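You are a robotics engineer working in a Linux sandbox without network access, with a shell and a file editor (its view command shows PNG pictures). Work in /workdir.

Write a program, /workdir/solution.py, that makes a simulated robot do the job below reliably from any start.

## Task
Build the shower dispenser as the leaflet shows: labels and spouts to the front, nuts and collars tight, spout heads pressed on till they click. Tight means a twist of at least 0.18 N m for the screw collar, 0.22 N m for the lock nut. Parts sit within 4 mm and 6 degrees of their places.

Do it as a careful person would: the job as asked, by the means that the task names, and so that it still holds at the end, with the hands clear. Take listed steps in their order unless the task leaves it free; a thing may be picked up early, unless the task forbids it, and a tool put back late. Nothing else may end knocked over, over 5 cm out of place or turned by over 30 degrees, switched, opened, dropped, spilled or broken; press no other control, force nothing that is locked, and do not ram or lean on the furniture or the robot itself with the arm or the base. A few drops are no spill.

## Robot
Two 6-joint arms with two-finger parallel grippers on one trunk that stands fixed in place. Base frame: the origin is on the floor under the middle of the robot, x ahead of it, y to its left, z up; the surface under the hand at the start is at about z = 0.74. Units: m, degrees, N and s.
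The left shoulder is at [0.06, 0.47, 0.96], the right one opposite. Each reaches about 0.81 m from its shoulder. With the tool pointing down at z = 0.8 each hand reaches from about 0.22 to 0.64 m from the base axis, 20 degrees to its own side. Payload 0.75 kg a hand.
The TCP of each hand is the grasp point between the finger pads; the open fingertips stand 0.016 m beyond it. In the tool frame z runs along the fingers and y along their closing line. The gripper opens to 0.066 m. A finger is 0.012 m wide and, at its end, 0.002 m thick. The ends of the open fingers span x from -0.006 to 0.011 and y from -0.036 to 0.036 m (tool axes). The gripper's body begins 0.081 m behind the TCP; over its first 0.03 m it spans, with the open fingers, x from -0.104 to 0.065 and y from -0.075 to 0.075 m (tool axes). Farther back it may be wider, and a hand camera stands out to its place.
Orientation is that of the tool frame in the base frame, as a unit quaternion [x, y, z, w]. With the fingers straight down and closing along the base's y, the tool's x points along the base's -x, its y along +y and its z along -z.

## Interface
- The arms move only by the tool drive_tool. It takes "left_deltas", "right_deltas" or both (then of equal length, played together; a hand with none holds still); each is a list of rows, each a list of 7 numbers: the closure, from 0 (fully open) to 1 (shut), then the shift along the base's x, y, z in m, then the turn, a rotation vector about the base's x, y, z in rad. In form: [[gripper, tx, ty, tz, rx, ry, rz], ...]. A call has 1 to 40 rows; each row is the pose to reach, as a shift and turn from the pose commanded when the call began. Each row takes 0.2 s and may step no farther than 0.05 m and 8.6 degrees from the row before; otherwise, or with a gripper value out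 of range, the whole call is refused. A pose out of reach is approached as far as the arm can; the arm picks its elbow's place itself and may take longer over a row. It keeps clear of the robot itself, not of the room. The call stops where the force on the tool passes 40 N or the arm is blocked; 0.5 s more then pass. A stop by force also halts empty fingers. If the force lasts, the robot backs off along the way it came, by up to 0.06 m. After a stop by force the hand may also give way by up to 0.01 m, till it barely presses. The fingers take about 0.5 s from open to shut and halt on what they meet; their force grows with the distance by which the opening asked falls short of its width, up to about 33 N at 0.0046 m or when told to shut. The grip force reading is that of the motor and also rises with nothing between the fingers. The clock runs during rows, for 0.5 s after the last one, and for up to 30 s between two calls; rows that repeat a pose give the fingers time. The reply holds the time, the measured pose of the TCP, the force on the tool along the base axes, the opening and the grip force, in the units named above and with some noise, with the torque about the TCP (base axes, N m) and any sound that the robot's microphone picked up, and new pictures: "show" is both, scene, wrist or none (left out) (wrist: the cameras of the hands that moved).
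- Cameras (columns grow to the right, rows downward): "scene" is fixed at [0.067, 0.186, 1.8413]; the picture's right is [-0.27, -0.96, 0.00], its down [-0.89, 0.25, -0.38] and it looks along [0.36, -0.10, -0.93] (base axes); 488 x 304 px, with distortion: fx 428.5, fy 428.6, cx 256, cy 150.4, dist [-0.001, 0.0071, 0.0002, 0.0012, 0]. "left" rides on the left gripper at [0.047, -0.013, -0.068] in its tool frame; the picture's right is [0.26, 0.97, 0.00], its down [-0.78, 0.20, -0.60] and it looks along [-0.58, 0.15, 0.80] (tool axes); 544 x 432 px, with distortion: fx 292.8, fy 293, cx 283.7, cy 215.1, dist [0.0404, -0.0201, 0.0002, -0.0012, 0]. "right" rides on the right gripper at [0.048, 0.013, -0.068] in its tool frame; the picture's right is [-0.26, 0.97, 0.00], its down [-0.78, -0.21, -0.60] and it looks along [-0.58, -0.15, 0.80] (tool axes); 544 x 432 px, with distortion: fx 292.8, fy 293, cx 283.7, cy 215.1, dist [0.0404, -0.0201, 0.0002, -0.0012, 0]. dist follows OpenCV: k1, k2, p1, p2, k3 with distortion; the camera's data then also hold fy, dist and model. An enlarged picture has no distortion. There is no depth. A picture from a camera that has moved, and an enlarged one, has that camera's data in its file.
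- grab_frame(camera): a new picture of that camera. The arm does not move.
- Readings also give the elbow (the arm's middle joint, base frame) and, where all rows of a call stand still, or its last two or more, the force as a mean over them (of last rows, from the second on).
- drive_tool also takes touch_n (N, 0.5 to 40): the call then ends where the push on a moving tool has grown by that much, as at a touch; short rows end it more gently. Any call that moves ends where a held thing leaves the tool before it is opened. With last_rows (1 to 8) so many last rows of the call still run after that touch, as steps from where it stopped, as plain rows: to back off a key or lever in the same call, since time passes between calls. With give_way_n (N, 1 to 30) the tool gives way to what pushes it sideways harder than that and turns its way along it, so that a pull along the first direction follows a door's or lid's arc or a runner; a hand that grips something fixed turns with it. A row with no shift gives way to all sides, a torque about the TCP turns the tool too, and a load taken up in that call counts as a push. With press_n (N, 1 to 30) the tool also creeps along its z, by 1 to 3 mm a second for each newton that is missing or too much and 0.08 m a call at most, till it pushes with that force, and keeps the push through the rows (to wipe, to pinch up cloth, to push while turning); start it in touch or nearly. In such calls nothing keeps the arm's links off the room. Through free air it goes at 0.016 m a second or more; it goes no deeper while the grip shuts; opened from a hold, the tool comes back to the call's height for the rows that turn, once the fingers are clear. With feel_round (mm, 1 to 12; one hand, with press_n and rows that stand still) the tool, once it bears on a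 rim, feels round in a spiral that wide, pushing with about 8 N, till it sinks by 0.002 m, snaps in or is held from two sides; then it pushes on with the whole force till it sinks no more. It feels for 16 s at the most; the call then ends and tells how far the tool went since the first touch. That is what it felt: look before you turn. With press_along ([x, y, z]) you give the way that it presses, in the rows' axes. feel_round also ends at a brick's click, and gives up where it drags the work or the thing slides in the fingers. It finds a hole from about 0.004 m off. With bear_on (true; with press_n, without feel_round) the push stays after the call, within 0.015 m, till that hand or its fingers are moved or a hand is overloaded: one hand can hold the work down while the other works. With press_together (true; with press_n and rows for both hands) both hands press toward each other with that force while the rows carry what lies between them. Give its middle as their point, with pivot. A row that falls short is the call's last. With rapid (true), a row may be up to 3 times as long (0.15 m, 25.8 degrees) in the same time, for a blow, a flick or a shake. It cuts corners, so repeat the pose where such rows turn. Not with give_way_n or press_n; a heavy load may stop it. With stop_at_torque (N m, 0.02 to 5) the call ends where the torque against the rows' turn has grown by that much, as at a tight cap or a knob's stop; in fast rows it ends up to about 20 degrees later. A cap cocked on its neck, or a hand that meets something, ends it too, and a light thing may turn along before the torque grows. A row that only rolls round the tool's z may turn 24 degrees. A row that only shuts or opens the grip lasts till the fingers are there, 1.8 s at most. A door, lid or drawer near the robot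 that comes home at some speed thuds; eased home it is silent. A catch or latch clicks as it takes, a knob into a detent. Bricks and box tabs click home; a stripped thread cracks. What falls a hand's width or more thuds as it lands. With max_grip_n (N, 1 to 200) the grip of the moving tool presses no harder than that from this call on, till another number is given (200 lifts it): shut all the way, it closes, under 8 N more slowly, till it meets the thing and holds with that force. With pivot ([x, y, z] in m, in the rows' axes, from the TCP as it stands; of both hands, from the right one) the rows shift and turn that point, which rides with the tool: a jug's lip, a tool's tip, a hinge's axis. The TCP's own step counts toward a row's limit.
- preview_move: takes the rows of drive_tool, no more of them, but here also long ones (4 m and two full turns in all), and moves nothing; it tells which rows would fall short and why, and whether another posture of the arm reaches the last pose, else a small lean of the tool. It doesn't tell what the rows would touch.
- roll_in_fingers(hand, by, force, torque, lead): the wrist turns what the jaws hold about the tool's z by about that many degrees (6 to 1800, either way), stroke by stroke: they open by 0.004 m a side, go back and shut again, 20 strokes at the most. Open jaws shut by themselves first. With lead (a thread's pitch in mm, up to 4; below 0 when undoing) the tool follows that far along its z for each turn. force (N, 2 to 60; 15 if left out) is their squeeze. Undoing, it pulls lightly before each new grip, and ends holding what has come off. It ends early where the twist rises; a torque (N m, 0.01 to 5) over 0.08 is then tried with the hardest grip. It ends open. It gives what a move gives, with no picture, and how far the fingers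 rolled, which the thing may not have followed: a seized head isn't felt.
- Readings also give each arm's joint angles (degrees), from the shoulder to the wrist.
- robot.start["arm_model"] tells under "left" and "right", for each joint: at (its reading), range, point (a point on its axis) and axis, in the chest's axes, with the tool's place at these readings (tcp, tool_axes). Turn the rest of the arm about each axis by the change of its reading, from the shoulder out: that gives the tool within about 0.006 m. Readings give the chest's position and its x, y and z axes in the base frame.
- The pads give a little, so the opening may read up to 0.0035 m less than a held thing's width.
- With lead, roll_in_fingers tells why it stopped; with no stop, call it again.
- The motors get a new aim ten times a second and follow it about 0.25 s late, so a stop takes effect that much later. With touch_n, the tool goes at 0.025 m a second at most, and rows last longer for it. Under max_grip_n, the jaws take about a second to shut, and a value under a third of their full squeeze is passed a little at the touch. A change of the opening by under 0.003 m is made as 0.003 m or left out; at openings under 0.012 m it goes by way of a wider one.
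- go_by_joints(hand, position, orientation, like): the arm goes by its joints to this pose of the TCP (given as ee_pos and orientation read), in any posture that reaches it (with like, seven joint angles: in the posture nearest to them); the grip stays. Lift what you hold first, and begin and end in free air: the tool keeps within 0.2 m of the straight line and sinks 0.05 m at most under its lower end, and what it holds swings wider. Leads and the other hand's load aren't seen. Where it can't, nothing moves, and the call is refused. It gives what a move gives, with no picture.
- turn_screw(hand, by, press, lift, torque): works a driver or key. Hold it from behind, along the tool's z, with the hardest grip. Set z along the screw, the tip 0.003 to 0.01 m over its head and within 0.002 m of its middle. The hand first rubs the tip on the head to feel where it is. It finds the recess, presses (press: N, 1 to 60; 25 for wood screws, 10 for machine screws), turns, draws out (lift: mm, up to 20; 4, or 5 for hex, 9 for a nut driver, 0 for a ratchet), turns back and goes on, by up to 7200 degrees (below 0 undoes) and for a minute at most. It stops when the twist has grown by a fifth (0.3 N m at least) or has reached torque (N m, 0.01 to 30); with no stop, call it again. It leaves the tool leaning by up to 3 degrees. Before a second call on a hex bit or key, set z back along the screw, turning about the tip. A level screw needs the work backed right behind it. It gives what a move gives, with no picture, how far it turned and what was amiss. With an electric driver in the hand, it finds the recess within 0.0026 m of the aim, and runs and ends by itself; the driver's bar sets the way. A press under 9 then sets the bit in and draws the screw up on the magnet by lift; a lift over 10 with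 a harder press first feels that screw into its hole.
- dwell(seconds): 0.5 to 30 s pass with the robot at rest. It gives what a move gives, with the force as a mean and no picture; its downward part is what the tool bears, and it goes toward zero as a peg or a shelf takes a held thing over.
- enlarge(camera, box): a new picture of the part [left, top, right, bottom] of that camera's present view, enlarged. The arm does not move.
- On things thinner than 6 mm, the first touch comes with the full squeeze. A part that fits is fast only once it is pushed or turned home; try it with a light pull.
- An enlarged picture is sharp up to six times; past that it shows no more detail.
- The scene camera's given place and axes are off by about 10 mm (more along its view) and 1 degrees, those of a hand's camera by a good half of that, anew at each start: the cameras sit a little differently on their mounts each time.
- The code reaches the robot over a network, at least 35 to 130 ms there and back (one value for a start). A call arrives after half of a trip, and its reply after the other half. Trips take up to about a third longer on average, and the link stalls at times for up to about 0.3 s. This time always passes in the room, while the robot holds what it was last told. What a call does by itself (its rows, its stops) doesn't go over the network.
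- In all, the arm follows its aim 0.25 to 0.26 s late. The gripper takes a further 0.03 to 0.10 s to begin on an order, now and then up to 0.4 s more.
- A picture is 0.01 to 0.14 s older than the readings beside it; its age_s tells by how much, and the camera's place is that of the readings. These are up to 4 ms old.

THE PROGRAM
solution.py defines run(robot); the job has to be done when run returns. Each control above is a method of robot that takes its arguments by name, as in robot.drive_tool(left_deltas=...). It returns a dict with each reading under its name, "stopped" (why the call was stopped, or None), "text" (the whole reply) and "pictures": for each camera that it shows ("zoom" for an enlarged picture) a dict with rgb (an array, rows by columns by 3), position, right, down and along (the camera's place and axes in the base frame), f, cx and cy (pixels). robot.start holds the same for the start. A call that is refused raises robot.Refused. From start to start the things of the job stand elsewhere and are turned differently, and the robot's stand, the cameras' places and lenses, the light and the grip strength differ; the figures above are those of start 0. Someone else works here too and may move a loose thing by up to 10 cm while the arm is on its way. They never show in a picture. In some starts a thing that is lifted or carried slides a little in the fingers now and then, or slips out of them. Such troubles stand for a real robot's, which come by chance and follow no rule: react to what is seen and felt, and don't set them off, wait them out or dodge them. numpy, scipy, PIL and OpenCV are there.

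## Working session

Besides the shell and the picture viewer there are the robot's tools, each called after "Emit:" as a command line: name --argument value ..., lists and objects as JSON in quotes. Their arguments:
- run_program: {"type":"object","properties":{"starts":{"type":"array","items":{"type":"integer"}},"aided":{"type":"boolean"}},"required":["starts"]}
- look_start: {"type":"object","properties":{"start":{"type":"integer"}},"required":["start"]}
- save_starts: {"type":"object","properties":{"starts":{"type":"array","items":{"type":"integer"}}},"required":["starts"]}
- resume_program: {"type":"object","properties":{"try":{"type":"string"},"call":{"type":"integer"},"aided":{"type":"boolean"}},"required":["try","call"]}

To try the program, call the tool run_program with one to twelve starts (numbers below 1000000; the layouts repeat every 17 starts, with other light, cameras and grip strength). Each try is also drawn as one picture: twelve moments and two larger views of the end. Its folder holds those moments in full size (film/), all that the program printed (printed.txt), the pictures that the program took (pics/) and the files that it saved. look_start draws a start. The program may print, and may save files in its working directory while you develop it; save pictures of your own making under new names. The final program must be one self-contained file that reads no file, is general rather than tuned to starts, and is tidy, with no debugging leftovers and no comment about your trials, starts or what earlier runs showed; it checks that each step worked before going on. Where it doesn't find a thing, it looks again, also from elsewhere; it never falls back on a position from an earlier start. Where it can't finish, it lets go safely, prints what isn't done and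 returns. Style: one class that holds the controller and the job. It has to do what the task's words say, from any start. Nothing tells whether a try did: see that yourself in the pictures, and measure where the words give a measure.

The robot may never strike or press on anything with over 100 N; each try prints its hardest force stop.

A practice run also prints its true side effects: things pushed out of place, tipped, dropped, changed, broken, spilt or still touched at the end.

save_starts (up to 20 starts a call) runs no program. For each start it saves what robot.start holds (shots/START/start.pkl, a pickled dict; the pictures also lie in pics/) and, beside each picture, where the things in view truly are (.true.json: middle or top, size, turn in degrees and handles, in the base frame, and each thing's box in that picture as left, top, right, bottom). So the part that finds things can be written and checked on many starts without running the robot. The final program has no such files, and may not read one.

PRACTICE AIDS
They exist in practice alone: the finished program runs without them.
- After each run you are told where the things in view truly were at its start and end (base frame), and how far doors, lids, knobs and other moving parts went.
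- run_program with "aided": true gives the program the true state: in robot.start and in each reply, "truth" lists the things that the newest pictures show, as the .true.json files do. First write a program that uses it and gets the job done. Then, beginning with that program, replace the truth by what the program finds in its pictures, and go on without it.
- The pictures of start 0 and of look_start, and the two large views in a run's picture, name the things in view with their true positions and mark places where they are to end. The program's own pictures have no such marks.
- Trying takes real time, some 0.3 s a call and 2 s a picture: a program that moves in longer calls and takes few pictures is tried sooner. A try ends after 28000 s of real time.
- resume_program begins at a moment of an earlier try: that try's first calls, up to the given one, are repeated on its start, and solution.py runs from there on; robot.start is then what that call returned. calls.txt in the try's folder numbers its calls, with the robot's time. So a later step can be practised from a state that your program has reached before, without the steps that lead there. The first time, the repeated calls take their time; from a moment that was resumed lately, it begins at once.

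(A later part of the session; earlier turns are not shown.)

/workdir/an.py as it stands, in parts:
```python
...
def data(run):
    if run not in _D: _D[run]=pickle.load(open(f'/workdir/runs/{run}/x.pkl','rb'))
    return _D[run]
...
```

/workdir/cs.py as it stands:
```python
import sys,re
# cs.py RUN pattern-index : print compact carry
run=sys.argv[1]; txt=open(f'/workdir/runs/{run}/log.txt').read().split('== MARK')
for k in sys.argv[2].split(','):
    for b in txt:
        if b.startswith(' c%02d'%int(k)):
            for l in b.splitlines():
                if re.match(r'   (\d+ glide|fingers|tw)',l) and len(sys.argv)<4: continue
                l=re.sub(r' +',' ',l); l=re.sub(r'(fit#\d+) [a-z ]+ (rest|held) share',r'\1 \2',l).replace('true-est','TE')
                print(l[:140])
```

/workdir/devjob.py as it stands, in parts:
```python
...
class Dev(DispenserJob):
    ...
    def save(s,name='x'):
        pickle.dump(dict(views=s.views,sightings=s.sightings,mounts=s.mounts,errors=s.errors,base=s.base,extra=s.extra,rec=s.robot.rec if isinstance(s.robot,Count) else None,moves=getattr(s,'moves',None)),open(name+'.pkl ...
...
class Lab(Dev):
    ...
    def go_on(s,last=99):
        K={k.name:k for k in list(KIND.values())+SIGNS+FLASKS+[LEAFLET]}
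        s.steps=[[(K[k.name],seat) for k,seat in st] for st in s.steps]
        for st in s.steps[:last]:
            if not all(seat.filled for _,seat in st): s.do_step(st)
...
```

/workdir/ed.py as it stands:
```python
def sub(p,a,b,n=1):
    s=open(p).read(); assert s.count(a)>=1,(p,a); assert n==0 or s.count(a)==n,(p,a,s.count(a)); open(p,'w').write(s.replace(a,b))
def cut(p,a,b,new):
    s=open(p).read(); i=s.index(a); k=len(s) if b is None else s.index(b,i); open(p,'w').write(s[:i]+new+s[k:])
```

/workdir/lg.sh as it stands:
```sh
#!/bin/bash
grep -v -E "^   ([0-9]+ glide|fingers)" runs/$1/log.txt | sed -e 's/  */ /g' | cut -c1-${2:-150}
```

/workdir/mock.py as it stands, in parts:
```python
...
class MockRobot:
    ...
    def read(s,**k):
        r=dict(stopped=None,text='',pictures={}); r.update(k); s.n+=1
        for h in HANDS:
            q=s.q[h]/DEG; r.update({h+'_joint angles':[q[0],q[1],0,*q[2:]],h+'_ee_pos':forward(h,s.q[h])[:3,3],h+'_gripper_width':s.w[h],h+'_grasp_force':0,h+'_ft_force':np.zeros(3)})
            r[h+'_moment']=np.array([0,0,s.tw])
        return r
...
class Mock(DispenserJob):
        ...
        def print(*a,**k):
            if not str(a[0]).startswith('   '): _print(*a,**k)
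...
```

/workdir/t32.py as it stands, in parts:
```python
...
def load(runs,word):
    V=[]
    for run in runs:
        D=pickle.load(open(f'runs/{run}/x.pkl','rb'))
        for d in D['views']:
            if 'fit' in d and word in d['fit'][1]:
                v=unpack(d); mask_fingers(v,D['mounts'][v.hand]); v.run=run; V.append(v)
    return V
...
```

```bash
cd /workdir && cat > resume_solution.py <<'E'
exec(open('/workdir/devjob.py').read())
import traceback
def run(robot):
    C=[l.split() for l in open('/workdir/resume.txt') if l.strip()]
    ck,last=min(C,key=lambda c:abs(pickle.load(open('/workdir/runs/'+c[0],'rb'))['reply']['t']-robot.start['t']))
    j=Lab(robot,'/workdir/runs/'+ck)
    try: j.go_on(int(last)); print('DONE',j.robot.n,round(time.time()-j.t0))
    except Exception: print(traceback.format_exc())
    finally: j.save()
E
cp resume_solution.py solution.py
cat > resume.txt <<'E'
037_start115/c08_662.ck 6
037_start113/c12_495.ck 6
037_start111/c20_1056.ck 9
E
```

```text
(no output)
```

Emit:
resume_program --try "037_start115" --call 662 --aided true

```text
start 115: the program ran to its end; ended at 1784 s after 296 calls; force stops 0; side effects: none; picture: runs/040_start115/film.png
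truly, at the start (base frame, m): shampoo flask middle [0.514, 0.184, 0.805], turned 14.0 degrees; shampoo sign middle [0.379, 0.261, 0.761], turned -88.0 degrees; pump insert middle [0.475, -0.204, 0.824], turned -69.0 degrees; conditioner flask middle [0.243, 0.523, 0.805], turned 30.0 degrees; conditioner sign middle [0.375, 0.401, 0.761], turned -88.0 degrees; pump insert middle [0.496, -0.26, 0.824], turned -69.0 degrees; body wash flask middle [0.481, 0.339, 0.805], turned -132.0 degrees; body wash sign middle [0.377, 0.331, 0.761], turned -88.0 degrees; pump insert middle [0.517, -0.316, 0.824], turned -69.0 degrees; locking yoke middle [0.221, -0.02, 0.754], turned -85.0 degrees; drip pan middle [0.316, 0.354, 0.749], turned -88.0 degrees; drip grid middle [0.234, 0.291, 0.754], turned -96.0 degrees; screw collar middle [0.387, -0.207, 0.749], turned -104.0 degrees; spout head middle [0.304, -0.185, 0.751], turned -126.0 degrees; screw collar middle [0.38, -0.283, 0.749], turned -75.0 degrees; spout head middle [0.29, -0.279, 0.751], turned -67.0 degrees
truly, at the end (base frame, m): shampoo flask middle [0.438, 0.103, 0.811], turned -90.0 degrees; shampoo sign middle [0.396, 0.102, 0.779], turned -90.0 degrees; pump insert middle [0.475, -0.204, 0.824], turned -69.0 degrees; conditioner flask middle [0.438, 0.03, 0.811], turned -90.0 degrees; conditioner sign middle [0.396, 0.031, 0.779], turned 90.0 degrees; pump insert middle [0.496, -0.26, 0.824], turned -69.0 degrees; body wash flask middle [0.438, -0.042, 0.811], turned -90.0 degrees; body wash sign middle [0.397, -0.042, 0.779], turned 90.0 degrees; pump insert middle [0.517, -0.316, 0.824], turned -69.0 degrees; locking yoke middle [0.438, 0.031, 0.854], turned -90.0 degrees; drip pan middle [0.358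, 0.03, 0.755], turned 90.0 degrees; drip grid middle [0.358, 0.031, 0.764], turned 90.0 degrees; screw collar middle [0.387, -0.207, 0.749], turned -104.0 degrees; spout head middle [0.304, -0.185, 0.751], turned -126.0 degrees; screw collar middle [0.38, -0.283, 0.749], turned -75.0 degrees; spout head middle [0.29, -0.279, 0.751], turned -67.0 degrees
```

```bash
cd /workdir; ./lg.sh 040_start115 | grep -v "   tw" | head -80
```

```text
== MARK c08 662 real 3 cpu 4 sim 938
CARRY shampoo flask l g48 lean0 az90>90 c1.5 span to [ 0. 72. 6.]
 fit#78 shampoo flask rest share 0.72 n166 [-0.37 -1.3 -0.43 0.01 -0.12 0.38] true-est [ 2.8 -3. -1.1] yaw 0 tilt 0
 fit#79 shampoo flask rest share 0.72 n162 [-0.42 -0.27 -0.01 -0.07 -0.12 0.16] true-est [ 2.4 -2.7 -1.1] yaw 0 tilt 0
 fit#80 shampoo flask held share 0.63 [ 0.73 -0.55 -0.34 0.05 0.13 -0.03] tilt 0.5 true-est [ 3.4 -1.7 -0.4] yaw 0 tilt 1
 fit#81 shampoo flask held share 0.70 [-0.13 -0.24 0.01 -0.18 0.01 0.11] tilt 0.2 true-est [ 3.3 -0.5 -0.5] yaw 0 tilt 0
 TAP 1 stuck -0.0 at [-0.03 -0.24 -0.16 0.04 -0.03] true-est [ 3.2 -0.9 0.6] yaw 0 tilt 1
 INSERTED shampoo flask taps 1
 fit#82 shampoo flask rest share 0.67 n143 [-0.19 -0. 0.03 0.21 -0.05 0.05] true-est [ 3.4 -0.7 -0.5] yaw 0 tilt 0
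 RESULT shampoo flask [-0.19 -0. 0.03 0. 0. 0.05] true-est [ 3.4 -0.9 -0.5] yaw 0 tilt 0
 label shampoo flask [ 0.83 0. -0.2 -0.2 ] calls 2 yaw 0
== MARK c09 687 real 40 cpu 8 sim 988
CARRY locking yoke l g44 lean5 az180>180 c6.9 span to [ 0. 36. 137.]
 fit#83 locking yoke rest share 0.94 n216 [ 0.27 -0.38 -0.11 0.02 0.03 -0.11] true-est [2.1 0. 0.8] yaw 0 tilt 0
 fit#84 locking yoke rest share 0.66 n185 [ 0.91 0.16 0.25 0.02 -0.07 0.09] true-est [ 1.2 -0.2 0.5] yaw 0 tilt 0
 fit#85 locking yoke rest share 0.60 n106 [-0.22 -0.56 -0.42 -0.18 -0.08 0.2 ] true-est [1.4 0.4 1. ] yaw 0 tilt 0
 fit#86 locking yoke held share 0.58 [0.2 0.11 0.09 0.03 0.29 0.07] tilt 0.8 true-est [ 1.8 -0.1 1.3] yaw -1 tilt 1
 fit#87 locking yoke held share 0.77 [-1.05 -0.1 1.2 -0.05 -0.99 -0.22] tilt 1.0 true-est [ 1.5 -1.3 -1. ] yaw 0 tilt 1
 TAP 1 stuck 1.6 at [ 0.7 -1.19 -0.63 -0.53 0.19] true-est [ 1.3 -0.8 -1.6] yaw 0 tilt 1
 INSERTED locking yoke taps 1
 fit#88 locking yoke rest share 0.73 n183 [-0.68 -0.78 0.55 0.06 -0.05 -0.27] true-est [ 2.7 -2.2 -0.6] yaw 0 tilt 0
 RESULT locking yoke [-0.68 -0.78 0.55 0. 0. -0.27] true-est [ 2.7 -2.2 -0.6] yaw 0 tilt 0
== MARK c10 708 real 74 cpu 10 sim 1023
CARRY locking yoke l g48 lean-10 az90>90 c0.9 span to [ 0. 0. 112.3]
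 fit#89 locking yoke rest share 0.89 n151 [-1.19 -0.77 0.17 0.05 -0.01 -0.05] true-est [ 3.8 -1.4 -0.7] yaw 0 tilt 0
 fit#90 locking yoke rest share 0.74 n157 [ 0.75 0.17 0.01 0.09 -0.02 0.06] true-est [ 3.1 -1.6 -0.7] yaw 0 tilt 0
 fit#91 locking yoke rest share 0.60 n157 [ 0.16 -0.08 0.3 0.12 -0.02 0. ] true-est [ 2.9 -1.5 -1. ] yaw 0 tilt 0
 fit#92 locking yoke held share 0.54 [-0.12 -0.6 -0.66 -0.09 -0.11 0.02] tilt 0.6 true-est [ 3.6 -1.4 -0.3] yaw 0 tilt 0
 fit#93 locking yoke held share 0.62 [-0.07 -0.07 0. -0.03 -0.12 -0.03] tilt 0.1 true-est [ 3.2 -1.3 0.1] yaw 0 tilt 0
 TAP 1 stuck -0.2 at [ 0.03 0.25 -0.18 0.02 0.45] true-est [ 2.8 -1.2 -0.1] yaw 0 tilt 0
 INSERTED locking yoke taps 1
 fit#94 locking yoke rest share 0.81 n127 [-0.25 0.17 0.42 0.11 -0.01 0.53] true-est [ 3. -1.1 -0.7] yaw 0 tilt 0
 RESULT locking yoke [-0.25 0.17 0.42 0. 0. 0.53] true-est [ 3. -1.1 -0.7] yaw 0 tilt 0
== MARK c11 729 real 129 cpu 27 sim 1056
CARRY lock nut r g27 lean-12 az0>75 c9.2 span 0.0434 to [-162.37 -34.69 0. ]
 fit#95 lock nut rest share 0.70 n81 [-0.46 -0.42 -0.77 0. 0. 0. ] 
 fit#96 lock nut rest share 0.66 n81 [ 0.22 0. 0.74 -0. -0.01 -0. ] 
 fit#97 lock nut held share 0.80 [-0.84 -0.05 1.02 0.01 1.67 -0.01] tilt 1.7 
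 fit#98 lock nut held share 0.78 [ 0.03 0.03 -0. 0. 0.07 -0. ] tilt 0.2 
 TAP 1 stuck -0.2 at [-0.26 0.64 0.17 -0.02 74.97] 
 INSERTED lock nut taps 1
 fit#99 lock nut rest share 0.55 n81 [ 0.98 0.76 -1.18 -0.01 0. 0. ] 
 RESULT lock nut [-0.48 1.15 -1.18 0. 0. 75. ] 
== MARK c12 751 real 166 cpu 30 sim 1101
CARRY lock nut l g27 lean0 az120>97.5 c3.7 span 150.0 to [ -0. 132. 116.3]
 fit#100 lock nut rest share 0.64 n81 [ 0.62 0.09 0.12 0.01 0.01 -0. ] 
 fit#101 lock nut rest share 0.63 n81 [ 0.07 -0.41 0.2 -0. -0. -0. ] 
 fit#102 lock nut held share 0.67 [-0.74 -0.15 -0.54 -0. -0. -0. ] tilt 0.2 
 fit#103 lock nut held share 0.70 [-0.04 -0.04 0.02 -0.01 0. -0. ] tilt 0.1 
 TAP 1 stuck 0.6 at [ -0.2 -0.71 -0.01 0.01 -22.24] 
 INSERTED lock nut taps 1
 tw 150/150 M0.11 w24.5 z3.1 
 tw 150/150 M0.11 w24.5 z-0.3 
 tw 150/150 M0.15 w24.5 z0.0 
 tw 150/150 M0.14 w24.5 z-0.4 
 tw 150/150 M0.14 w24.5 z0.1 
 tw 150/150 M0.08 w24.5 z0.2 
 tw 150/150 M0.12 w24.5 z0.0 
 tw 150/150 M0.17 w24.5 z-0.4 
 tw 150/150 M0.17 w24.5 z-0.3 
 tw 150/150 M0.15 w24.5 z-0.2 
 tw 150/150 M0.09 w24.5 z-0.4 
 tw 150/150 M0.10 w24.5 z-0.2 
 tw 150/150 M0.09 w24.5 z-0.6 
 tw 150/150 M0.13 w24.5 z-0.5 
 tw 150/150 M0.16 w24.5 z-0.8 
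 tw 147/150 M-0.25 w24.8 z-0.1 STOP
 tw 4/4 M0.12 w25.2 z-0.4 
 tw 4/4 M-0.02 w24.5 z-0.3 
 tw 3/4 M0.26 w24.5 z-0.4 
 tw 4/4 M0.37 w24.5 z-0.4 
 tw 3/4 M0.37 w24.5 z-0.2 
 tw 3/4 M0.50 w24.5 z-0.6 
 tw 3/4 M0.58 w24.5 z-0.5 
 fit#104 lock nut rest share 0.69 n81 [-0.21 -1.31 0.47 0.01 -0. -0. ] 
 RESULT lock nut [ -0.7 -1.13 0.47 0. 0. -22.5 ] 
== MARK c13 843 real 451 cpu 33 sim 1420
CARRY lock nut r g27 lean10 az195>60.0 c4.0 span 150.0 to [ 0. -132. 116.3]
 fit#105 lock nut rest share 0.71 n81 [ 0.33 -0.41 -0.52 0. -0.02 0. ] true-est [ 0.2 -0.2 0.9] yaw 5 tilt 0
 fit#106 lock nut rest share 0.11 n81 [-2.54 -0.36 0.2 0. -0.01 0. ] true-est [ 8.8 -51.1 0.7] yaw -7 tilt 0
```

Emit:
resume_program --try "037_start113" --call 495 --aided true

```text
start 113: the program ran to its end; ended at 1173 s after 64 calls; force stops 0; side effects: none; picture: runs/041_start113/film.png
truly, at the start (base frame, m): shampoo flask middle [0.513, 0.1, 0.805], turned 31.0 degrees; shampoo sign middle [0.36, 0.236, 0.761], turned -88.0 degrees; pump insert middle [0.514, -0.218, 0.824], turned -97.0 degrees; conditioner flask middle [0.493, 0.263, 0.805], turned -42.0 degrees; conditioner sign middle [0.354, 0.376, 0.761], turned -88.0 degrees; pump insert middle [0.507, -0.278, 0.824], turned -97.0 degrees; body wash flask middle [0.647, 0.41, 0.805], turned 123.0 degrees; body wash sign middle [0.357, 0.306, 0.761], turned -88.0 degrees; pump insert middle [0.499, -0.337, 0.824], turned -97.0 degrees; locking yoke middle [0.25, 0.079, 0.754], turned -82.0 degrees; drip pan middle [0.263, 0.421, 0.749], turned 99.0 degrees; drip grid middle [0.468, 0.448, 0.754], turned -90.0 degrees; screw collar middle [0.399, -0.175, 0.749], turned -103.0 degrees; spout head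 middle [0.325, -0.162, 0.751], turned -95.0 degrees; screw collar middle [0.423, -0.232, 0.749], turned -83.0 degrees; spout head middle [0.317, -0.264, 0.751], turned 52.0 degrees
truly, at the end (base frame, m): shampoo flask middle [0.439, 0.101, 0.811], turned -90.0 degrees; shampoo sign middle [0.396, 0.101, 0.779], turned -90.0 degrees; pump insert middle [0.514, -0.218, 0.824], turned -97.0 degrees; conditioner flask middle [0.438, 0.031, 0.811], turned -90.0 degrees; conditioner sign middle [0.396, 0.03, 0.779], turned 90.0 degrees; pump insert middle [0.507, -0.278, 0.824], turned -97.0 degrees; body wash flask middle [0.439, -0.041, 0.811], turned -90.0 degrees; body wash sign middle [0.397, -0.043, 0.779], turned 90.0 degrees; pump insert middle [0.499, -0.337, 0.824], turned -97.0 degrees; locking yoke middle [0.437, 0.03, 0.854], turned 90.0 degrees; drip pan middle [0.359, 0.03, 0.755], turned -90.0 degrees; drip grid middle [0.359, 0.031, 0.764], turned 90.0 degrees; screw collar middle [0.399, -0.175, 0.749], turned -103.0 degrees; spout head middle [0.325, -0.162, 0.751], turned -95.0 degrees; screw collar middle [0.423, -0.232, 0.749], turned -83.0 degrees; spout head middle [0.317, -0.264, 0.751], turned 52.0 degrees
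```

Emit:
resume_program --try "037_start111" --call 1056 --aided true

```text
start 111: the program ran to its end; ended at 2484 s after 240 calls; force stops 0; side effects: none; picture: runs/042_start111/film.png
truly, at the start (base frame, m): shampoo flask middle [0.61, 0.414, 0.805], turned -147.0 degrees; shampoo sign middle [0.495, 0.262, 0.761], turned -97.0 degrees; pump insert middle [0.596, -0.165, 0.824], turned -102.0 degrees; conditioner flask middle [0.763, 0.247, 0.805], turned -129.0 degrees; conditioner sign middle [0.511, 0.401, 0.761], turned -97.0 degrees; pump insert middle [0.584, -0.224, 0.824], turned -102.0 degrees; body wash flask middle [0.467, 0.529, 0.805], turned 147.0 degrees; body wash sign middle [0.503, 0.331, 0.761], turned -97.0 degrees; pump insert middle [0.571, -0.282, 0.824], turned -102.0 degrees; locking yoke middle [0.318, 0.067, 0.754], turned -94.0 degrees; drip pan middle [0.418, 0.296, 0.749], turned -82.0 degrees; drip grid middle [0.321, 0.386, 0.754], turned -101.0 degrees; screw collar middle [0.396, -0.106, 0.749], turned -74.0 degrees; spout head middle [0.4, -0.22, 0.751], turned -83.0 degrees; screw collar middle [0.482, -0.198, 0.749], turned -79.0 degrees; spout head middle [0.484, -0.261, 0.751], turned -110.0 degrees
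truly, at the end (base frame, m): shampoo sign middle [0.497, 0.101, 0.779], turned 90.0 degrees; pump insert middle [0.538, -0.041, 0.835], turned -67.0 degrees; conditioner flask middle [0.537, 0.03, 0.811], turned -90.0 degrees; conditioner sign middle [0.495, 0.031, 0.779], turned 90.0 degrees; pump insert middle [0.536, 0.03, 0.835], turned -21.0 degrees; body wash flask middle [0.539, -0.041, 0.811], turned -90.0 degrees; body wash sign middle [0.495, -0.041, 0.779], turned 90.0 degrees; locking yoke middle [0.538, 0.031, 0.854], turned -89.0 degrees; drip pan middle [0.459, 0.03, 0.755], turned 90.0 degrees; drip grid middle [0.46, 0.031, 0.764], turned 90.0 degrees; screw collar middle [0.538, 0.102, 0.873], turned -7.0 degrees; spout head middle [0.522, -0.042, 0.91], turned -89.0 degrees; screw collar middle [0.537, 0.03, 0.873], turned 0.0 degrees; spout head middle [0.52, 0.03, 0.911], turned -89.0 degrees; screw collar middle [0.539, -0.041, 0.873], turned -56.0 degrees; spout head middle [0.522, 0.102, 0.91], turned -90.0 degrees
```

```bash
cd /workdir; ./lg.sh 040_start115 | grep -v "   tw" | grep -v "^ tw" | tail -n +58; echo ------; ./lg.sh 041_start113 | grep -v "^ tw"; echo -----; ./lg.sh 042_start111 | grep -v "^ tw"
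```

```text
Starting over: the lock nut is not where it was.
 cand lock nut ['0.24/0.49', '0.00/0.20', '0.00/0.21', '0.00/0.19'] [ 213.45 -330.09 739.31] -7 0
== MARK c14 857 real 490 cpu 38 sim 1465
CARRY lock nut r g27 lean10 az180>60.0 c3.9 span 150.0 to [ 0. -132. 116.3]
 fit#107 lock nut rest share 0.79 n81 [ 0.42 -1.55 -0.32 0.01 -0.02 -0. ] 
 fit#108 lock nut rest share 0.87 n81 [-0.45 -0.2 -0.16 0.01 -0.01 0. ] 
 fit#109 lock nut held share 0.93 [ 0. 0.29 0.17 0. -0.19 0. ] tilt 0.1 
 fit#110 lock nut held share 0.88 [-0.02 0.07 -0.11 0.01 0.19 -0. ] tilt 0.2 
 TAP 1 stuck 0.7 at [ 0.49 0.49 0.48 0.07 -119.9 ] 
 INSERTED lock nut taps 1
 fit#111 lock nut rest share 0.72 n81 [ 0.54 -1.44 0.7 0.01 0.01 -0. ] 
 RESULT lock nut [ -1.52 0.25 0.7 0. 0. -120. ] 
DONE 958 828
------
== MARK c12 495 real 1 cpu 2 sim 1019
CARRY lock nut r g27 lean10 az195>112.5 c3.6 span 150.0 to [ 0. -132. 116.3]
 fit#88 lock nut rest share 0.59 n81 [-0.18 1.39 -0.17 0. 0. 0. ] 
 fit#89 lock nut rest share 0.13 n81 [-0.46 -0.82 0.02 0. -0.01 0. ] 
Starting over: the lock nut is not where it was.
 cand lock nut ['0.15/0.44', '0.00/0.22', '0.00/0.16', '0.00/0.16'] [192.18 -87.37 740.09] -8 0
== MARK c13 509 real 36 cpu 9 sim 1056
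CARRY lock nut r g27 lean30 az195>142.5 c4.6 span 150.0 to [ 0. -132. 116.3]
 fit#90 lock nut rest share 0.54 n81 [ 0.53 0.88 0.25 -0.01 0.04 -0. ] 
 fit#91 lock nut rest share 0.50 n81 [ 0.01 -0.2 -0.14 -0. 0.05 0. ] 
 fit#92 lock nut held share 0.47 [ 0.27 0.06 0.08 0.03 0.59 -0. ] tilt 0.7 
 fit#93 lock nut held share 0.43 [-3.81 -0. -5.45 -0. -0.7 -0. ] tilt 0.6 
 TAP 1 stuck -0.1 at [ -0.69 -0.03 -0.22 -0.01 -52.39] 
 INSERTED lock nut taps 1
 HEARD thud
Starting over: the fingers missed the lock nut.
 cand lock nut ['0.00/0.18', '0.00/0.18', '0.00/0.15', '0.00/0.18'] [508.02 -75.51 740.01] -7 0
 cand lock nut ['0.00/0.13', '0.00/0.11', '0.00/0.14', '0.00/0.16'] [509.03 -76.44 739.93] -8 0
 cand lock nut ['0.00/0.12', '0.00/0.11', '0.00/0.14', '0.00/0.19'] [512.25 -74.95 740.2 ] -7 0
 cand lock nut ['0.00/0.14', '0.00/0.16', '0.00/0.15', '0.00/0.18'] [513.52 -76.15 740.2 ] -7 0
 cand lock nut ['0.00/0.14', '0.00/0.16', '0.00/0.15', '0.00/0.18'] [513.52 -76.15 740.2 ] -7 0
 cand lock nut ['0.00/0.13', '0.00/0.15', '0.00/0.15', '0.00/0.18'] [511.11 -80.25 739.75] -7 0
 cand lock nut ['0.00/0.13', '0.00/0.15', '0.00/0.15', '0.00/0.18'] [511.11 -80.25 739.75] -7 0
 cand lock nut ['0.00/0.14', '0.00/0.16', '0.00/0.12', '0.00/0.18'] [512.86 -76.24 740.31] -7 0
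 cand lock nut ['0.00/0.14', '0.00/0.16', '0.00/0.12', '0.00/0.18'] [512.86 -76.24 740.31] -7 0
Traceback (most recent call last):
 File "SRC", line 1875, in do_step
 self.carry(leg)
 ~~~~~~~~~~^^^^^
 File "<string>", line 73, in carry
 File "SRC", line 1631, in carry
 self.screw_on(leg, frame(pose[:3, 3], place.pose[:3, :3]))
 ~~~~~~~~~~~~~^^^^^^^^^^^^^^^^^^^^^^^^^^^^^^^^^^^^^^^^^^^^^
 File "SRC", line 1701, in screw_on
 raise RuntimeError("the fingers missed the %s" % part.name)
RuntimeError: the fingers missed the lock nut

During handling of the above exception, another exception occurred:

Traceback (most recent call last):
 File "solution.py", line 7, in run
 try: j.go_on(int(last)); print('DONE',j.robot.n,round(time.time()-j.t0))
 ~~~~~~~^^^^^^^^^^^
 File "<string>", line 97, in go_on
 File "SRC", line 1883, in do_step
 self.find_again(part, [origin, leg.place])
 ~~~~~~~~~~~~~~~^^^^^^^^^^^^^^^^^^^^^^^^^^^
 File "SRC", line 1917, in find_again
 self.find(part, views, level_grid(last[:2, 3], (0.16, 0.16), CELL), stances, places)
 ~~~~~~~~~^^^^^^^^^^^^^^^^^^^^^^^^^^^^^^^^^^^^^^^^^^^^^^^^^^^^^^^^^^^^^^^^^^^^^^^^^^^
 File "SRC", line 1767, in find
 raise RuntimeError("the %s was not found" % part.name)
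RuntimeError: the lock nut was not found

-----
== MARK c20 1056 real 7 cpu 8 sim 2167
CARRY spout head l g27 lean-25 az192>192 c2.4 span to [ 0. 72. 160.3]
 fit#150 spout head rest share 0.76 n104 [ 0.88 1.07 -0.1 -0. -0.01 -0.13] true-est [ 0.7 -152. 1.2] yaw 107 tilt 0
 fit#151 spout head rest share 0.74 n106 [-0.01 -0.14 -0.07 -0.01 0. 0.12] true-est [ 0.8 -152. 1.2] yaw 107 tilt 0
 fit#152 spout head held share 0.64 [-0.13 -0.66 -0.27 0.02 -0.11 -0.29] tilt 0.3 true-est [ 1.3 -152.9 -8.3] yaw 107 tilt 0
 fit#153 spout head held share 0.74 [ 0.17 -0.28 0.13 0.01 -0.4 0.28] tilt 0.5 true-est [-125.6 -315.6 -183.6] yaw 7 tilt 0
 TAP 1 stuck 0.6 at [ 2.38 -0.07 -0.01 -0.78 0.2 ] true-est [-128.2 -316. -163.8] yaw 7 tilt 0
 INSERTED spout head taps 1
 HEARD snap
 fit#154 spout head held share 0.79 [ 0.01 -0.09 0.15 0.01 -0.24 0.16] tilt 0.4 true-est [-125.8 -316.3 -158.4] yaw 7 tilt 0
 fit#155 spout head rest share 0.77 n104 [ 0.11 0.06 -0.75 -0. -0.01 0.38] true-est [-126. -316.2 -158. ] yaw 7 tilt 0
 RESULT spout head [ 0.11 0.06 -0.75 0. 0. 0.38] true-est [-126. -316.2 -158. ] yaw 7 tilt 0
== MARK c21 1085 real 49 cpu 11 sim 2222
CARRY spout head r g27 lean50 az12>12 c3.7 span to [ 0. 0. 160.3]
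 fit#156 spout head rest share 0.62 n135 [-2.17 -0.95 0.41 -0. -0.07 -0.11] true-est [3.6 4.8 1.3] yaw 0 tilt 0
 fit#157 spout head rest share 0.61 n133 [-0.18 -0.05 0.23 0. -0.02 0.01] true-est [3.7 4.8 1. ] yaw 0 tilt 0
 fit#158 spout head held share 0.60 [-2.41 -0.32 0.46 -0.02 -0.44 0.99] tilt 0.5 true-est [ 5.3 5. -0.3] yaw 0 tilt 0
 fit#159 spout head held share 0.65 [ 0.03 -0.22 0.09 -0.04 -0.06 -0.28] tilt 0.4 true-est [1.1 6. 0.3] yaw 0 tilt 1
 TAP 1 stuck 6.9 at [ 0.7 1.3 0.31 -0.56 0.24] true-est [0.5 5.6 0.8] yaw 0 tilt 0
 fit#160 spout head held share 0.69 [-1.14 -0.1 0.67 -0.03 -2.52 -1.38] tilt 2.1 true-est [1.9 5.5 0.1] yaw 1 tilt 1
 TAP 2 stuck 7.8 at [ 1.26 2.37 0.49 -0.75 0.59] true-est [ 1.9 5.7 -0.1] yaw 1 tilt 2
 fit#161 spout head held share 0.69 [-0.08 0.01 0.01 -0.02 -0.26 -0.11] tilt 0.1 true-est [1.5 5.7 0.7] yaw 0 tilt 3
 TAP 3 stuck 7.7 at [ 2.51 1.55 0.61 -1.09 0.69] true-est [1.8 5.6 0.1] yaw 1 tilt 2
 fit#162 spout head held share 0.71 [-0. -0.03 0.01 -0.02 0.17 0.05] tilt 0.1 true-est [2. 5.7 0.6] yaw 1 tilt 3
 TAP 4 stuck 7.9 at [ 3.29 4.45 0.64 -1.03 0.31] true-est [ 1.9 5.6 -0.1] yaw 1 tilt 2
 fit#163 spout head held share 0.70 [ 0.09 -0.04 -0. 0. 0.35 0.07] tilt 0.3 true-est [1.6 6.1 0.1] yaw 0 tilt 3
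 TAP 5 stuck 7.4 at [ 0.91 2.7 0.63 -0.96 -0.24] true-est [1.3 6.1 0.4] yaw 1 tilt 2
 fit#164 spout head held share 0.71 [-0.01 -0.01 -0.01 -0.01 0.05 -0.02] tilt 0.5 true-est [1.2 6.3 0. ] yaw 1 tilt 2
 TAP 6 stuck 7.5 at [ 2.62 0.15 0.46 -0.55 -0. ] true-est [1.6 5.8 0.2] yaw 0 tilt 2
 fit#165 spout head held share 0.70 [-0.05 0.04 0.02 -0.01 -0.11 -0.01] tilt 0.3 true-est [1.7 5.2 0.5] yaw 0 tilt 3
 TAP 7 stuck 7.8 at [ 0.93 3.24 0.4 -0.6 0.27] true-est [ 1.2 5.7 -0.1] yaw 1 tilt 2
 fit#166 spout head held share 0.71 [-0.02 -0.01 0.03 -0. 0.14 0.09] tilt 0.6 true-est [ 1.8 6.5 -0.3] yaw 1 tilt 4
 TAP 8 stuck 8.2 at [ 0.99 -0.87 0.42 -0.55 0.15] true-est [ 1.2 5.8 -0.5] yaw 0 tilt 2
 fit#167 spout head held share 0.71 [ 0.02 -0.02 -0.02 -0.01 0.12 -0.03] tilt 0.2 true-est [ 1.6 5.7 -0. ] yaw 1 tilt 3
 TAP 9 stuck 7.5 at [ 4.49 2.07 0.3 -1.14 0.67] true-est [1.8 6. 0.3] yaw 1 tilt 2
 fit#168 spout head held share 0.71 [-0. -0. -0.01 -0.01 0.02 -0.04] tilt 0.2 true-est [2. 5.6 0.4] yaw 1 tilt 3
 TAP 10 stuck 1.8 at [-1.96 1.63 0.23 -0.61 0.24] true-est [1.2 6.2 0.9] yaw 1 tilt 4
 INSERTED spout head taps 10
 HEARD snap
 fit#169 spout head held share 0.64 [ 0.06 0. 0.02 0.02 1.06 -0.09] tilt 1.1 true-est [1.9 5.4 0. ] yaw 1 tilt 4
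 fit#170 spout head rest share 0.60 n138 [-0.96 -0.29 -0.31 -0. 0.04 0.02] true-est [-3. 5.7 1.5] yaw 1 tilt 2
 RESULT spout head [-1.86 0.08 -0.31 0. 0. 0.02] true-est [-3. 5.7 1.5] yaw 1 tilt 2
== MARK c22 1174 real 161 cpu 13 sim 2329
CARRY spout head r g27 lean-40 az168>168 c2.8 span to [ 0. -72. 160.3]
 fit#171 spout head rest share 0.78 n121 [-0.41 -0.4 -0.23 0. 0.02 -0.29] true-est [0.6 4.2 1.3] yaw 0 tilt 0
 fit#172 spout head rest share 0.78 n109 [ 0.12 0.05 0.2 -0.01 -0.02 0.11] true-est [0.5 4.1 1.1] yaw 0 tilt 0
 fit#173 spout head held share 0.59 [-1.87 0.38 -4.14 -0. -3.72 0.07] tilt 3.9 true-est [0.1 3. 4.6] yaw 0 tilt 0
 fit#174 spout head held share 0.60 [-0.16 0.16 -0.14 0.01 -0.15 -0.35] tilt 0.3 true-est [-3.7 5.5 4. ] yaw 0 tilt 4
 TAP 1 stuck 1.9 at [ 1.75 1.32 0.47 -0.95 0.13] true-est [-4.5 5.6 3.8] yaw 0 tilt 5
 INSERTED spout head taps 1
Starting over: the spout head does not click.
 fit#175 spout head held share 0.53 [-1.54 -0.01 -1.9 -0.01 5.35 0.16] tilt 5.4 true-est [0.5 4.1 4.5] yaw 0 tilt 22
 TAP 1 stuck -2.7 at [-120.96 -175.56 0.22 -0.21 7.35] true-est [0.5 3.7 3.8] yaw 0 tilt 17
 INSERTED spout head taps 1
 cand spout head ['0.58/0.83', '0.21/0.84', '0.00/0.22', '0.00/0.22'] [ 420.02 -222.92 740.38] 3 0
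== MARK c23 1212 real 225 cpu 16 sim 2392
CARRY spout head r g27 lean40 az348>348 c3.9 span to [ 0. -72. 160.3]
 fit#176 spout head rest share 0.72 n134 [-1.17 -0.31 -0.11 -0.03 -0.03 -0.38] true-est [2.4 4. 1.2] yaw 1 tilt 0
 fit#177 spout head rest share 0.59 n133 [-0.4 0.07 -0.04 -0.03 -0.02 -0.01] true-est [2.8 3.9 1.3] yaw 1 tilt 0
 fit#178 spout head held share 0.47 [-0.02 0.31 -0.19 0.05 0.12 -0.03] tilt 0.4 true-est [2.4 4.2 0.9] yaw 1 tilt 1
 fit#179 spout head held share 0.63 [-3.06 0.19 2.07 -0.02 -0.72 -1.59] tilt 0.6 true-est [ 1.5 3.6 -1. ] yaw 2 tilt 0
 TAP 1 stuck 7.3 at [ 2.4 0.1 0.07 -1.08 0.42] true-est [ 1.9 3.8 -0.5] yaw 2 tilt 1
 fit#180 spout head held share 0.55 [-0.17 0.03 0.08 -0.02 0.26 0.15] tilt 0.4 true-est [ 2.4 4.4 -0.4] yaw 2 tilt 2
 TAP 2 stuck 8.0 at [ 0.01 0.06 0.15 -0.41 0.57] true-est [ 2.2 3.9 -0.3] yaw 2 tilt 1
 fit#181 spout head held share 0.61 [ 0.05 0.04 0.03 -0.04 0.47 0.25] tilt 0.3 true-est [ 2.6 4.3 -1. ] yaw 2 tilt 1
 TAP 3 stuck 8.2 at [ 3.02 0.26 0.47 -1.14 0.43] true-est [ 2.3 4.8 -0.4] yaw 2 tilt 1
 fit#182 spout head held share 0.58 [-0.07 -0.02 -0.04 -0.02 -0.19 0.32] tilt 0.5 true-est [ 2. 4.6 -0.8] yaw 2 tilt 1
 TAP 4 stuck 8.4 at [ 3.94 2. 0.41 -1.14 -0.02] true-est [ 2.4 3.9 -0.5] yaw 1 tilt 1
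 fit#183 spout head held share 0.62 [ 0. 0.01 0.01 -0.02 0.02 0.16] tilt 0.2 true-est [ 1.7 4.4 -0.5] yaw 1 tilt 1
 TAP 5 stuck 7.8 at [ 2.21 0.31 0.42 -1.51 -0.14] true-est [2.2 4.5 0.1] yaw 1 tilt 1
 fit#184 spout head held share 0.61 [ 0.19 0.08 -0.03 -0.04 0.28 -0.11] tilt 0.2 true-est [ 1.8 4.4 -1.1] yaw 1 tilt 1
 TAP 6 stuck 8.1 at [ 4.32 -0.23 0.57 -1.28 -0.21] true-est [ 2. 4.1 -0.2] yaw 2 tilt 1
 fit#185 spout head held share 0.63 [ 0. 0.05 0.01 -0.04 0.01 -0.07] tilt 0.1 true-est [ 1.8 4. -0.7] yaw 1 tilt 1
 TAP 7 stuck 3.9 at [-0.17 2.43 0.03 -0.7 -0.04] true-est [ 1.4 4.3 -0.2] yaw 1 tilt 2
 fit#186 spout head held share 0.58 [ 0.01 -0. -0.02 -0.07 0.83 0.16] tilt 0.8 true-est [ 1.4 4.6 -0.9] yaw 1 tilt 2
 TAP 8 stuck 8.0 at [ 2.31 -1.14 0.2 -1. 0.23] true-est [ 2. 4. -0.2] yaw 1 tilt 1
 fit#187 spout head held share 0.63 [-0.23 -0.02 0.1 -0.06 -0. -0.05] tilt 0.6 true-est [ 1.6 4.8 -0.6] yaw 1 tilt 2
 TAP 9 stuck 8.1 at [ 6.02 1.03 0.2 -1.49 0.3 ] true-est [ 1.3 4. -0.1] yaw 1 tilt 1
 fit#188 spout head held share 0.60 [ 0.01 0. -0. -0.04 0.28 0.02] tilt 0.2 true-est [ 1.9 4.4 -1.2] yaw 1 tilt 2
 TAP 10 stuck 2.0 at [ 0.38 2.27 0.14 -1.13 0.29] true-est [ 1.9 4.6 -0.2] yaw 1 tilt 1
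 INSERTED spout head taps 10
 HEARD snap
 fit#189 spout head held share 0.59 [-0.09 -0.03 0.01 -0.04 -0.1 0.34] tilt 0.3 true-est [ 2.5 4. -0.1] yaw 1 tilt 2
 fit#190 spout head rest share 0.63 n134 [ 0.21 0.77 -0.16 0.01 -0.02 0.7 ] true-est [-1.2 4.8 0.4] yaw 1 tilt 1
 RESULT spout head [-0.69 1.14 -0.16 0. 0. 0.7 ] true-est [-1.2 4.8 0.4] yaw 1 tilt 1
DONE 1296 362
```

```bash
cd /workdir && cat an.py; python cs.py 041_start113 13 full | head -50; python an.py "[('041_113',[91,92,93])]" 3 1 3 70
```

```text
exec(open('/workdir/devjob.py').read())
K={k.name:k for k in list(KIND.values())+SIGNS+FLASKS+[LEAFLET]}
_D={}
def data(run):
    if run not in _D: _D[run]=pickle.load(open(f'/workdir/runs/{run}/x.pkl','rb'))
    return _D[run]
def getview(run,m):
    v=SimpleNamespace(**m); v.rgb=cv2.imread(sorted((f for f in _g.glob(f'/workdir/runs/{run}/pics/*.png') if '/000_' not in f),key=lambda f:int(f.split('/')[-1].split('_')[0]))[[x is m for x in data(run)['views']].index(True)])[...,::-1].copy(); v.free=np.ones(v.rgb.shape[:2],np.uint8); v.blurred={}; v.beside={}; v.wanted=None; v.run=run; v.meta={}
    mask_fingers(v,data(run)['mounts'][v.hand]); return v
def fitview(run,n):
    for m in data(run)['views']:
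        for f in m.get('fits',[]):
            if f[0]==n: v=getview(run,m); v.fit=f; return v
def tile(v,Ps,k=2,w=120,h=110,name=None,g=.6,text=None):
    S=K[name or v.fit[1]].shape; im=None
    for P,col in zip(Ps,((255,0,0),(0,255,0),(0,128,255))):
        px=pixels_of(v,apply(P,visible_edges(S,P,v.camera[:3,3])[0])); al=px; px=px[shows(v,px)]; im=draw(v,px,k,g,col,im)
    c=np.clip((px if len(px) else al).mean(0),(w,h),(544-w,432-h)).astype(int)
    return cv2.putText(im[(c[1]-h)*k:(c[1]+h)*k,(c[0]-w)*k:(c[0]+w)*k][::-1,::-1].copy(),text or f'{v.run[-3:]} {v.fit[0]}',(5,20),0,.7,(255,255,0),2)
if __name__=='__main__':
    L=[]; a=sys.argv[2:]+[None]*4
    for run,ids in eval(sys.argv[1]):
        run=_g.glob('/workdir/runs/'+run.replace('_','_start'))[0].split('/')[-1]
        for n in ids:
            v=fitview(run,n); L.append(tile(v,[v.fit[3]],int(a[2] or 2),int(a[3] or 120),int(int(a[3] or 120)*.8)))
    sheet(L,'v/a.png',int(a[0] or 4),float(a[1] or .8))
 c13 509 real 36 cpu 9 sim 1056
CARRY lock nut r g27 lean30 az195>142.5 c4.6 span 150.0 to [ 0. -132. 116.3]
 fingers {'right': (43, 0.0433, 0.0)}
 fit#90 rest 0.54 n81 [ 0.53 0.88 0.25 -0.01 0.04 -0. ] 
 514 glide z36.6 miss [0.62 1.17 1.19] rot [ 0.07 -0.15 -0.21] Fz 3.4 
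 fit#91 rest 0.50 n81 [ 0.01 -0.2 -0.14 -0. 0.05 0. ] 
 516 glide z12.2 miss [1.07 0.64 0.37] rot [ 0.12 -0.21 -0.15] Fz 3.3 
 517 glide z12.2 miss [ 0.49 0.12 -0.2 ] rot [ 0.12 -0.19 -0.08] Fz 3.6 
 fingers {'right': (0, 0.0243, 25.0)}
 519 glide z12.2 miss [ 0.46 1.04 -0.4 ] rot [ 0.19 -0.04 0.07] Fz -4.7 
 fit#92 held 0.47 [ 0.27 0.06 0.08 0.03 0.59 -0. ] tilt 0.7 
 fit#93 held 0.43 [-3.81 -0. -5.45 -0. -0.7 -0. ] tilt 0.6 
 524 glide z128.8 miss [-0.91 -0.1 -1.01] rot [0.18 0.31 0.12] Fz -1.8 
 525 glide z128.8 miss [-0.08 -0.54 -0.1 ] rot [-0.08 0.02 -0.07] Fz -4.4 
 526 glide* z118.7 miss [-0.69 -0.03 1.98] rot [-0.2 0.08 0.11] Fz 5.4 
 TAP 1 stuck -0.1 at [ -0.69 -0.03 -0.22 -0.01 -52.39] 
 INSERTED lock nut taps 1
 tw 150/150 M0.05 w24.1 z2.3 
 fingers {'right': (35, 0.035, 0.1)}
 HEARD thud
 fingers {'right': (0, 0.0053, 19.6)}
Starting over: the fingers missed the lock nut.
 fingers {'right': (35, 0.0354, 0.0)}
 532 glide z157.7 miss [-0.8 -0.01 -0.69] rot [-0.05 -0.1 0.32] Fz -1.8 
 533 glide z191.6 miss [ 0.12 -0.05 -0.54] rot [-0.03 0.05 -0.17] Fz -3.1 
 cand lock nut ['0.00/0.18', '0.00/0.18', '0.00/0.15', '0.00/0.18'] [508.02 -75.51 740.01] -7 0
 cand lock nut ['0.00/0.13', '0.00/0.11', '0.00/0.14', '0.00/0.16'] [509.03 -76.44 739.93] -8 0
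 cand lock nut ['0.00/0.12', '0.00/0.11', '0.00/0.14', '0.00/0.19'] [512.25 -74.95 740.2 ] -7 0
 cand lock nut ['0.00/0.14', '0.00/0.16', '0.00/0.15', '0.00/0.18'] [513.52 -76.15 740.2 ] -7 0
 cand lock nut ['0.00/0.14', '0.00/0.16', '0.00/0.15', '0.00/0.18'] [513.52 -76.15 740.2 ] -7 0
 cand lock nut ['0.00/0.13', '0.00/0.15', '0.00/0.15', '0.00/0.18'] [511.11 -80.25 739.75] -7 0
 cand lock nut ['0.00/0.13', '0.00/0.15', '0.00/0.15', '0.00/0.18'] [511.11 -80.25 739.75] -7 0
 cand lock nut ['0.00/0.14', '0.00/0.16', '0.00/0.12', '0.00/0.18'] [512.86 -76.24 740.31] -7 0
 cand lock nut ['0.00/0.14', '0.00/0.16', '0.00/0.12', '0.00/0.18'] [512.86 -76.24 740.31] -7 0
Traceback (most recent call last):
 File "SRC", line 1875, in do_step
 self.carry(leg)
 ~~~~~~~~~~^^^^^
 File "<string>", line 73, in carry
 File "SRC", line 1631, in carry
 self.screw_on(leg, frame(pose[:3, 3], place.pose[:3, :3]))
 ~~~~~~~~~~~~~^^^^^^^^^^^^^^^^^^^^^^^^^^^^^^^^^^^^^^^^^^^^^
 File "SRC", line 1701, in screw_on
 raise RuntimeError("the fingers missed the %s" % part.name)
RuntimeError: the fingers missed the lock nut

During handling of the above exception, another exception occurred:

Traceback (most recent call last):
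 File "solution.py", line 7, in run
```

View /workdir/v/a.png

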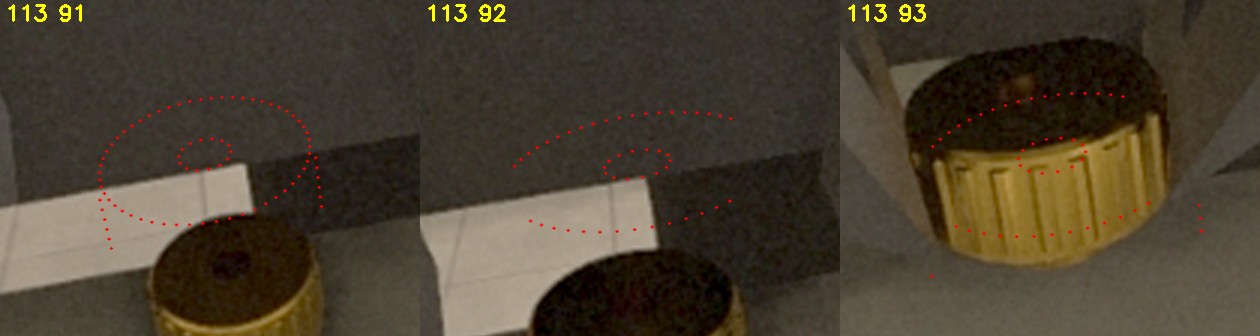

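```bash
cd /workdir && ls runs/041_start113/pics | head -12 | xargs; python - <<'E'
exec(open('ed.py').read())
sub('an.py',"[[x is m for x in data(run)['views']].index(True)])","[[x is m for x in data(run)['views']].index(True)-len(data(run)['views'])])")
E
python an.py "[('041_113',[91,92,93])]" 3 1 3 70
```

```text
548_left.json 548_left.png 552_right.json 552_right.png 555_right.json 555_right.png 560_right.json 560_right.png 563_left.json 563_left.png 567_right.json 567_right.png
```

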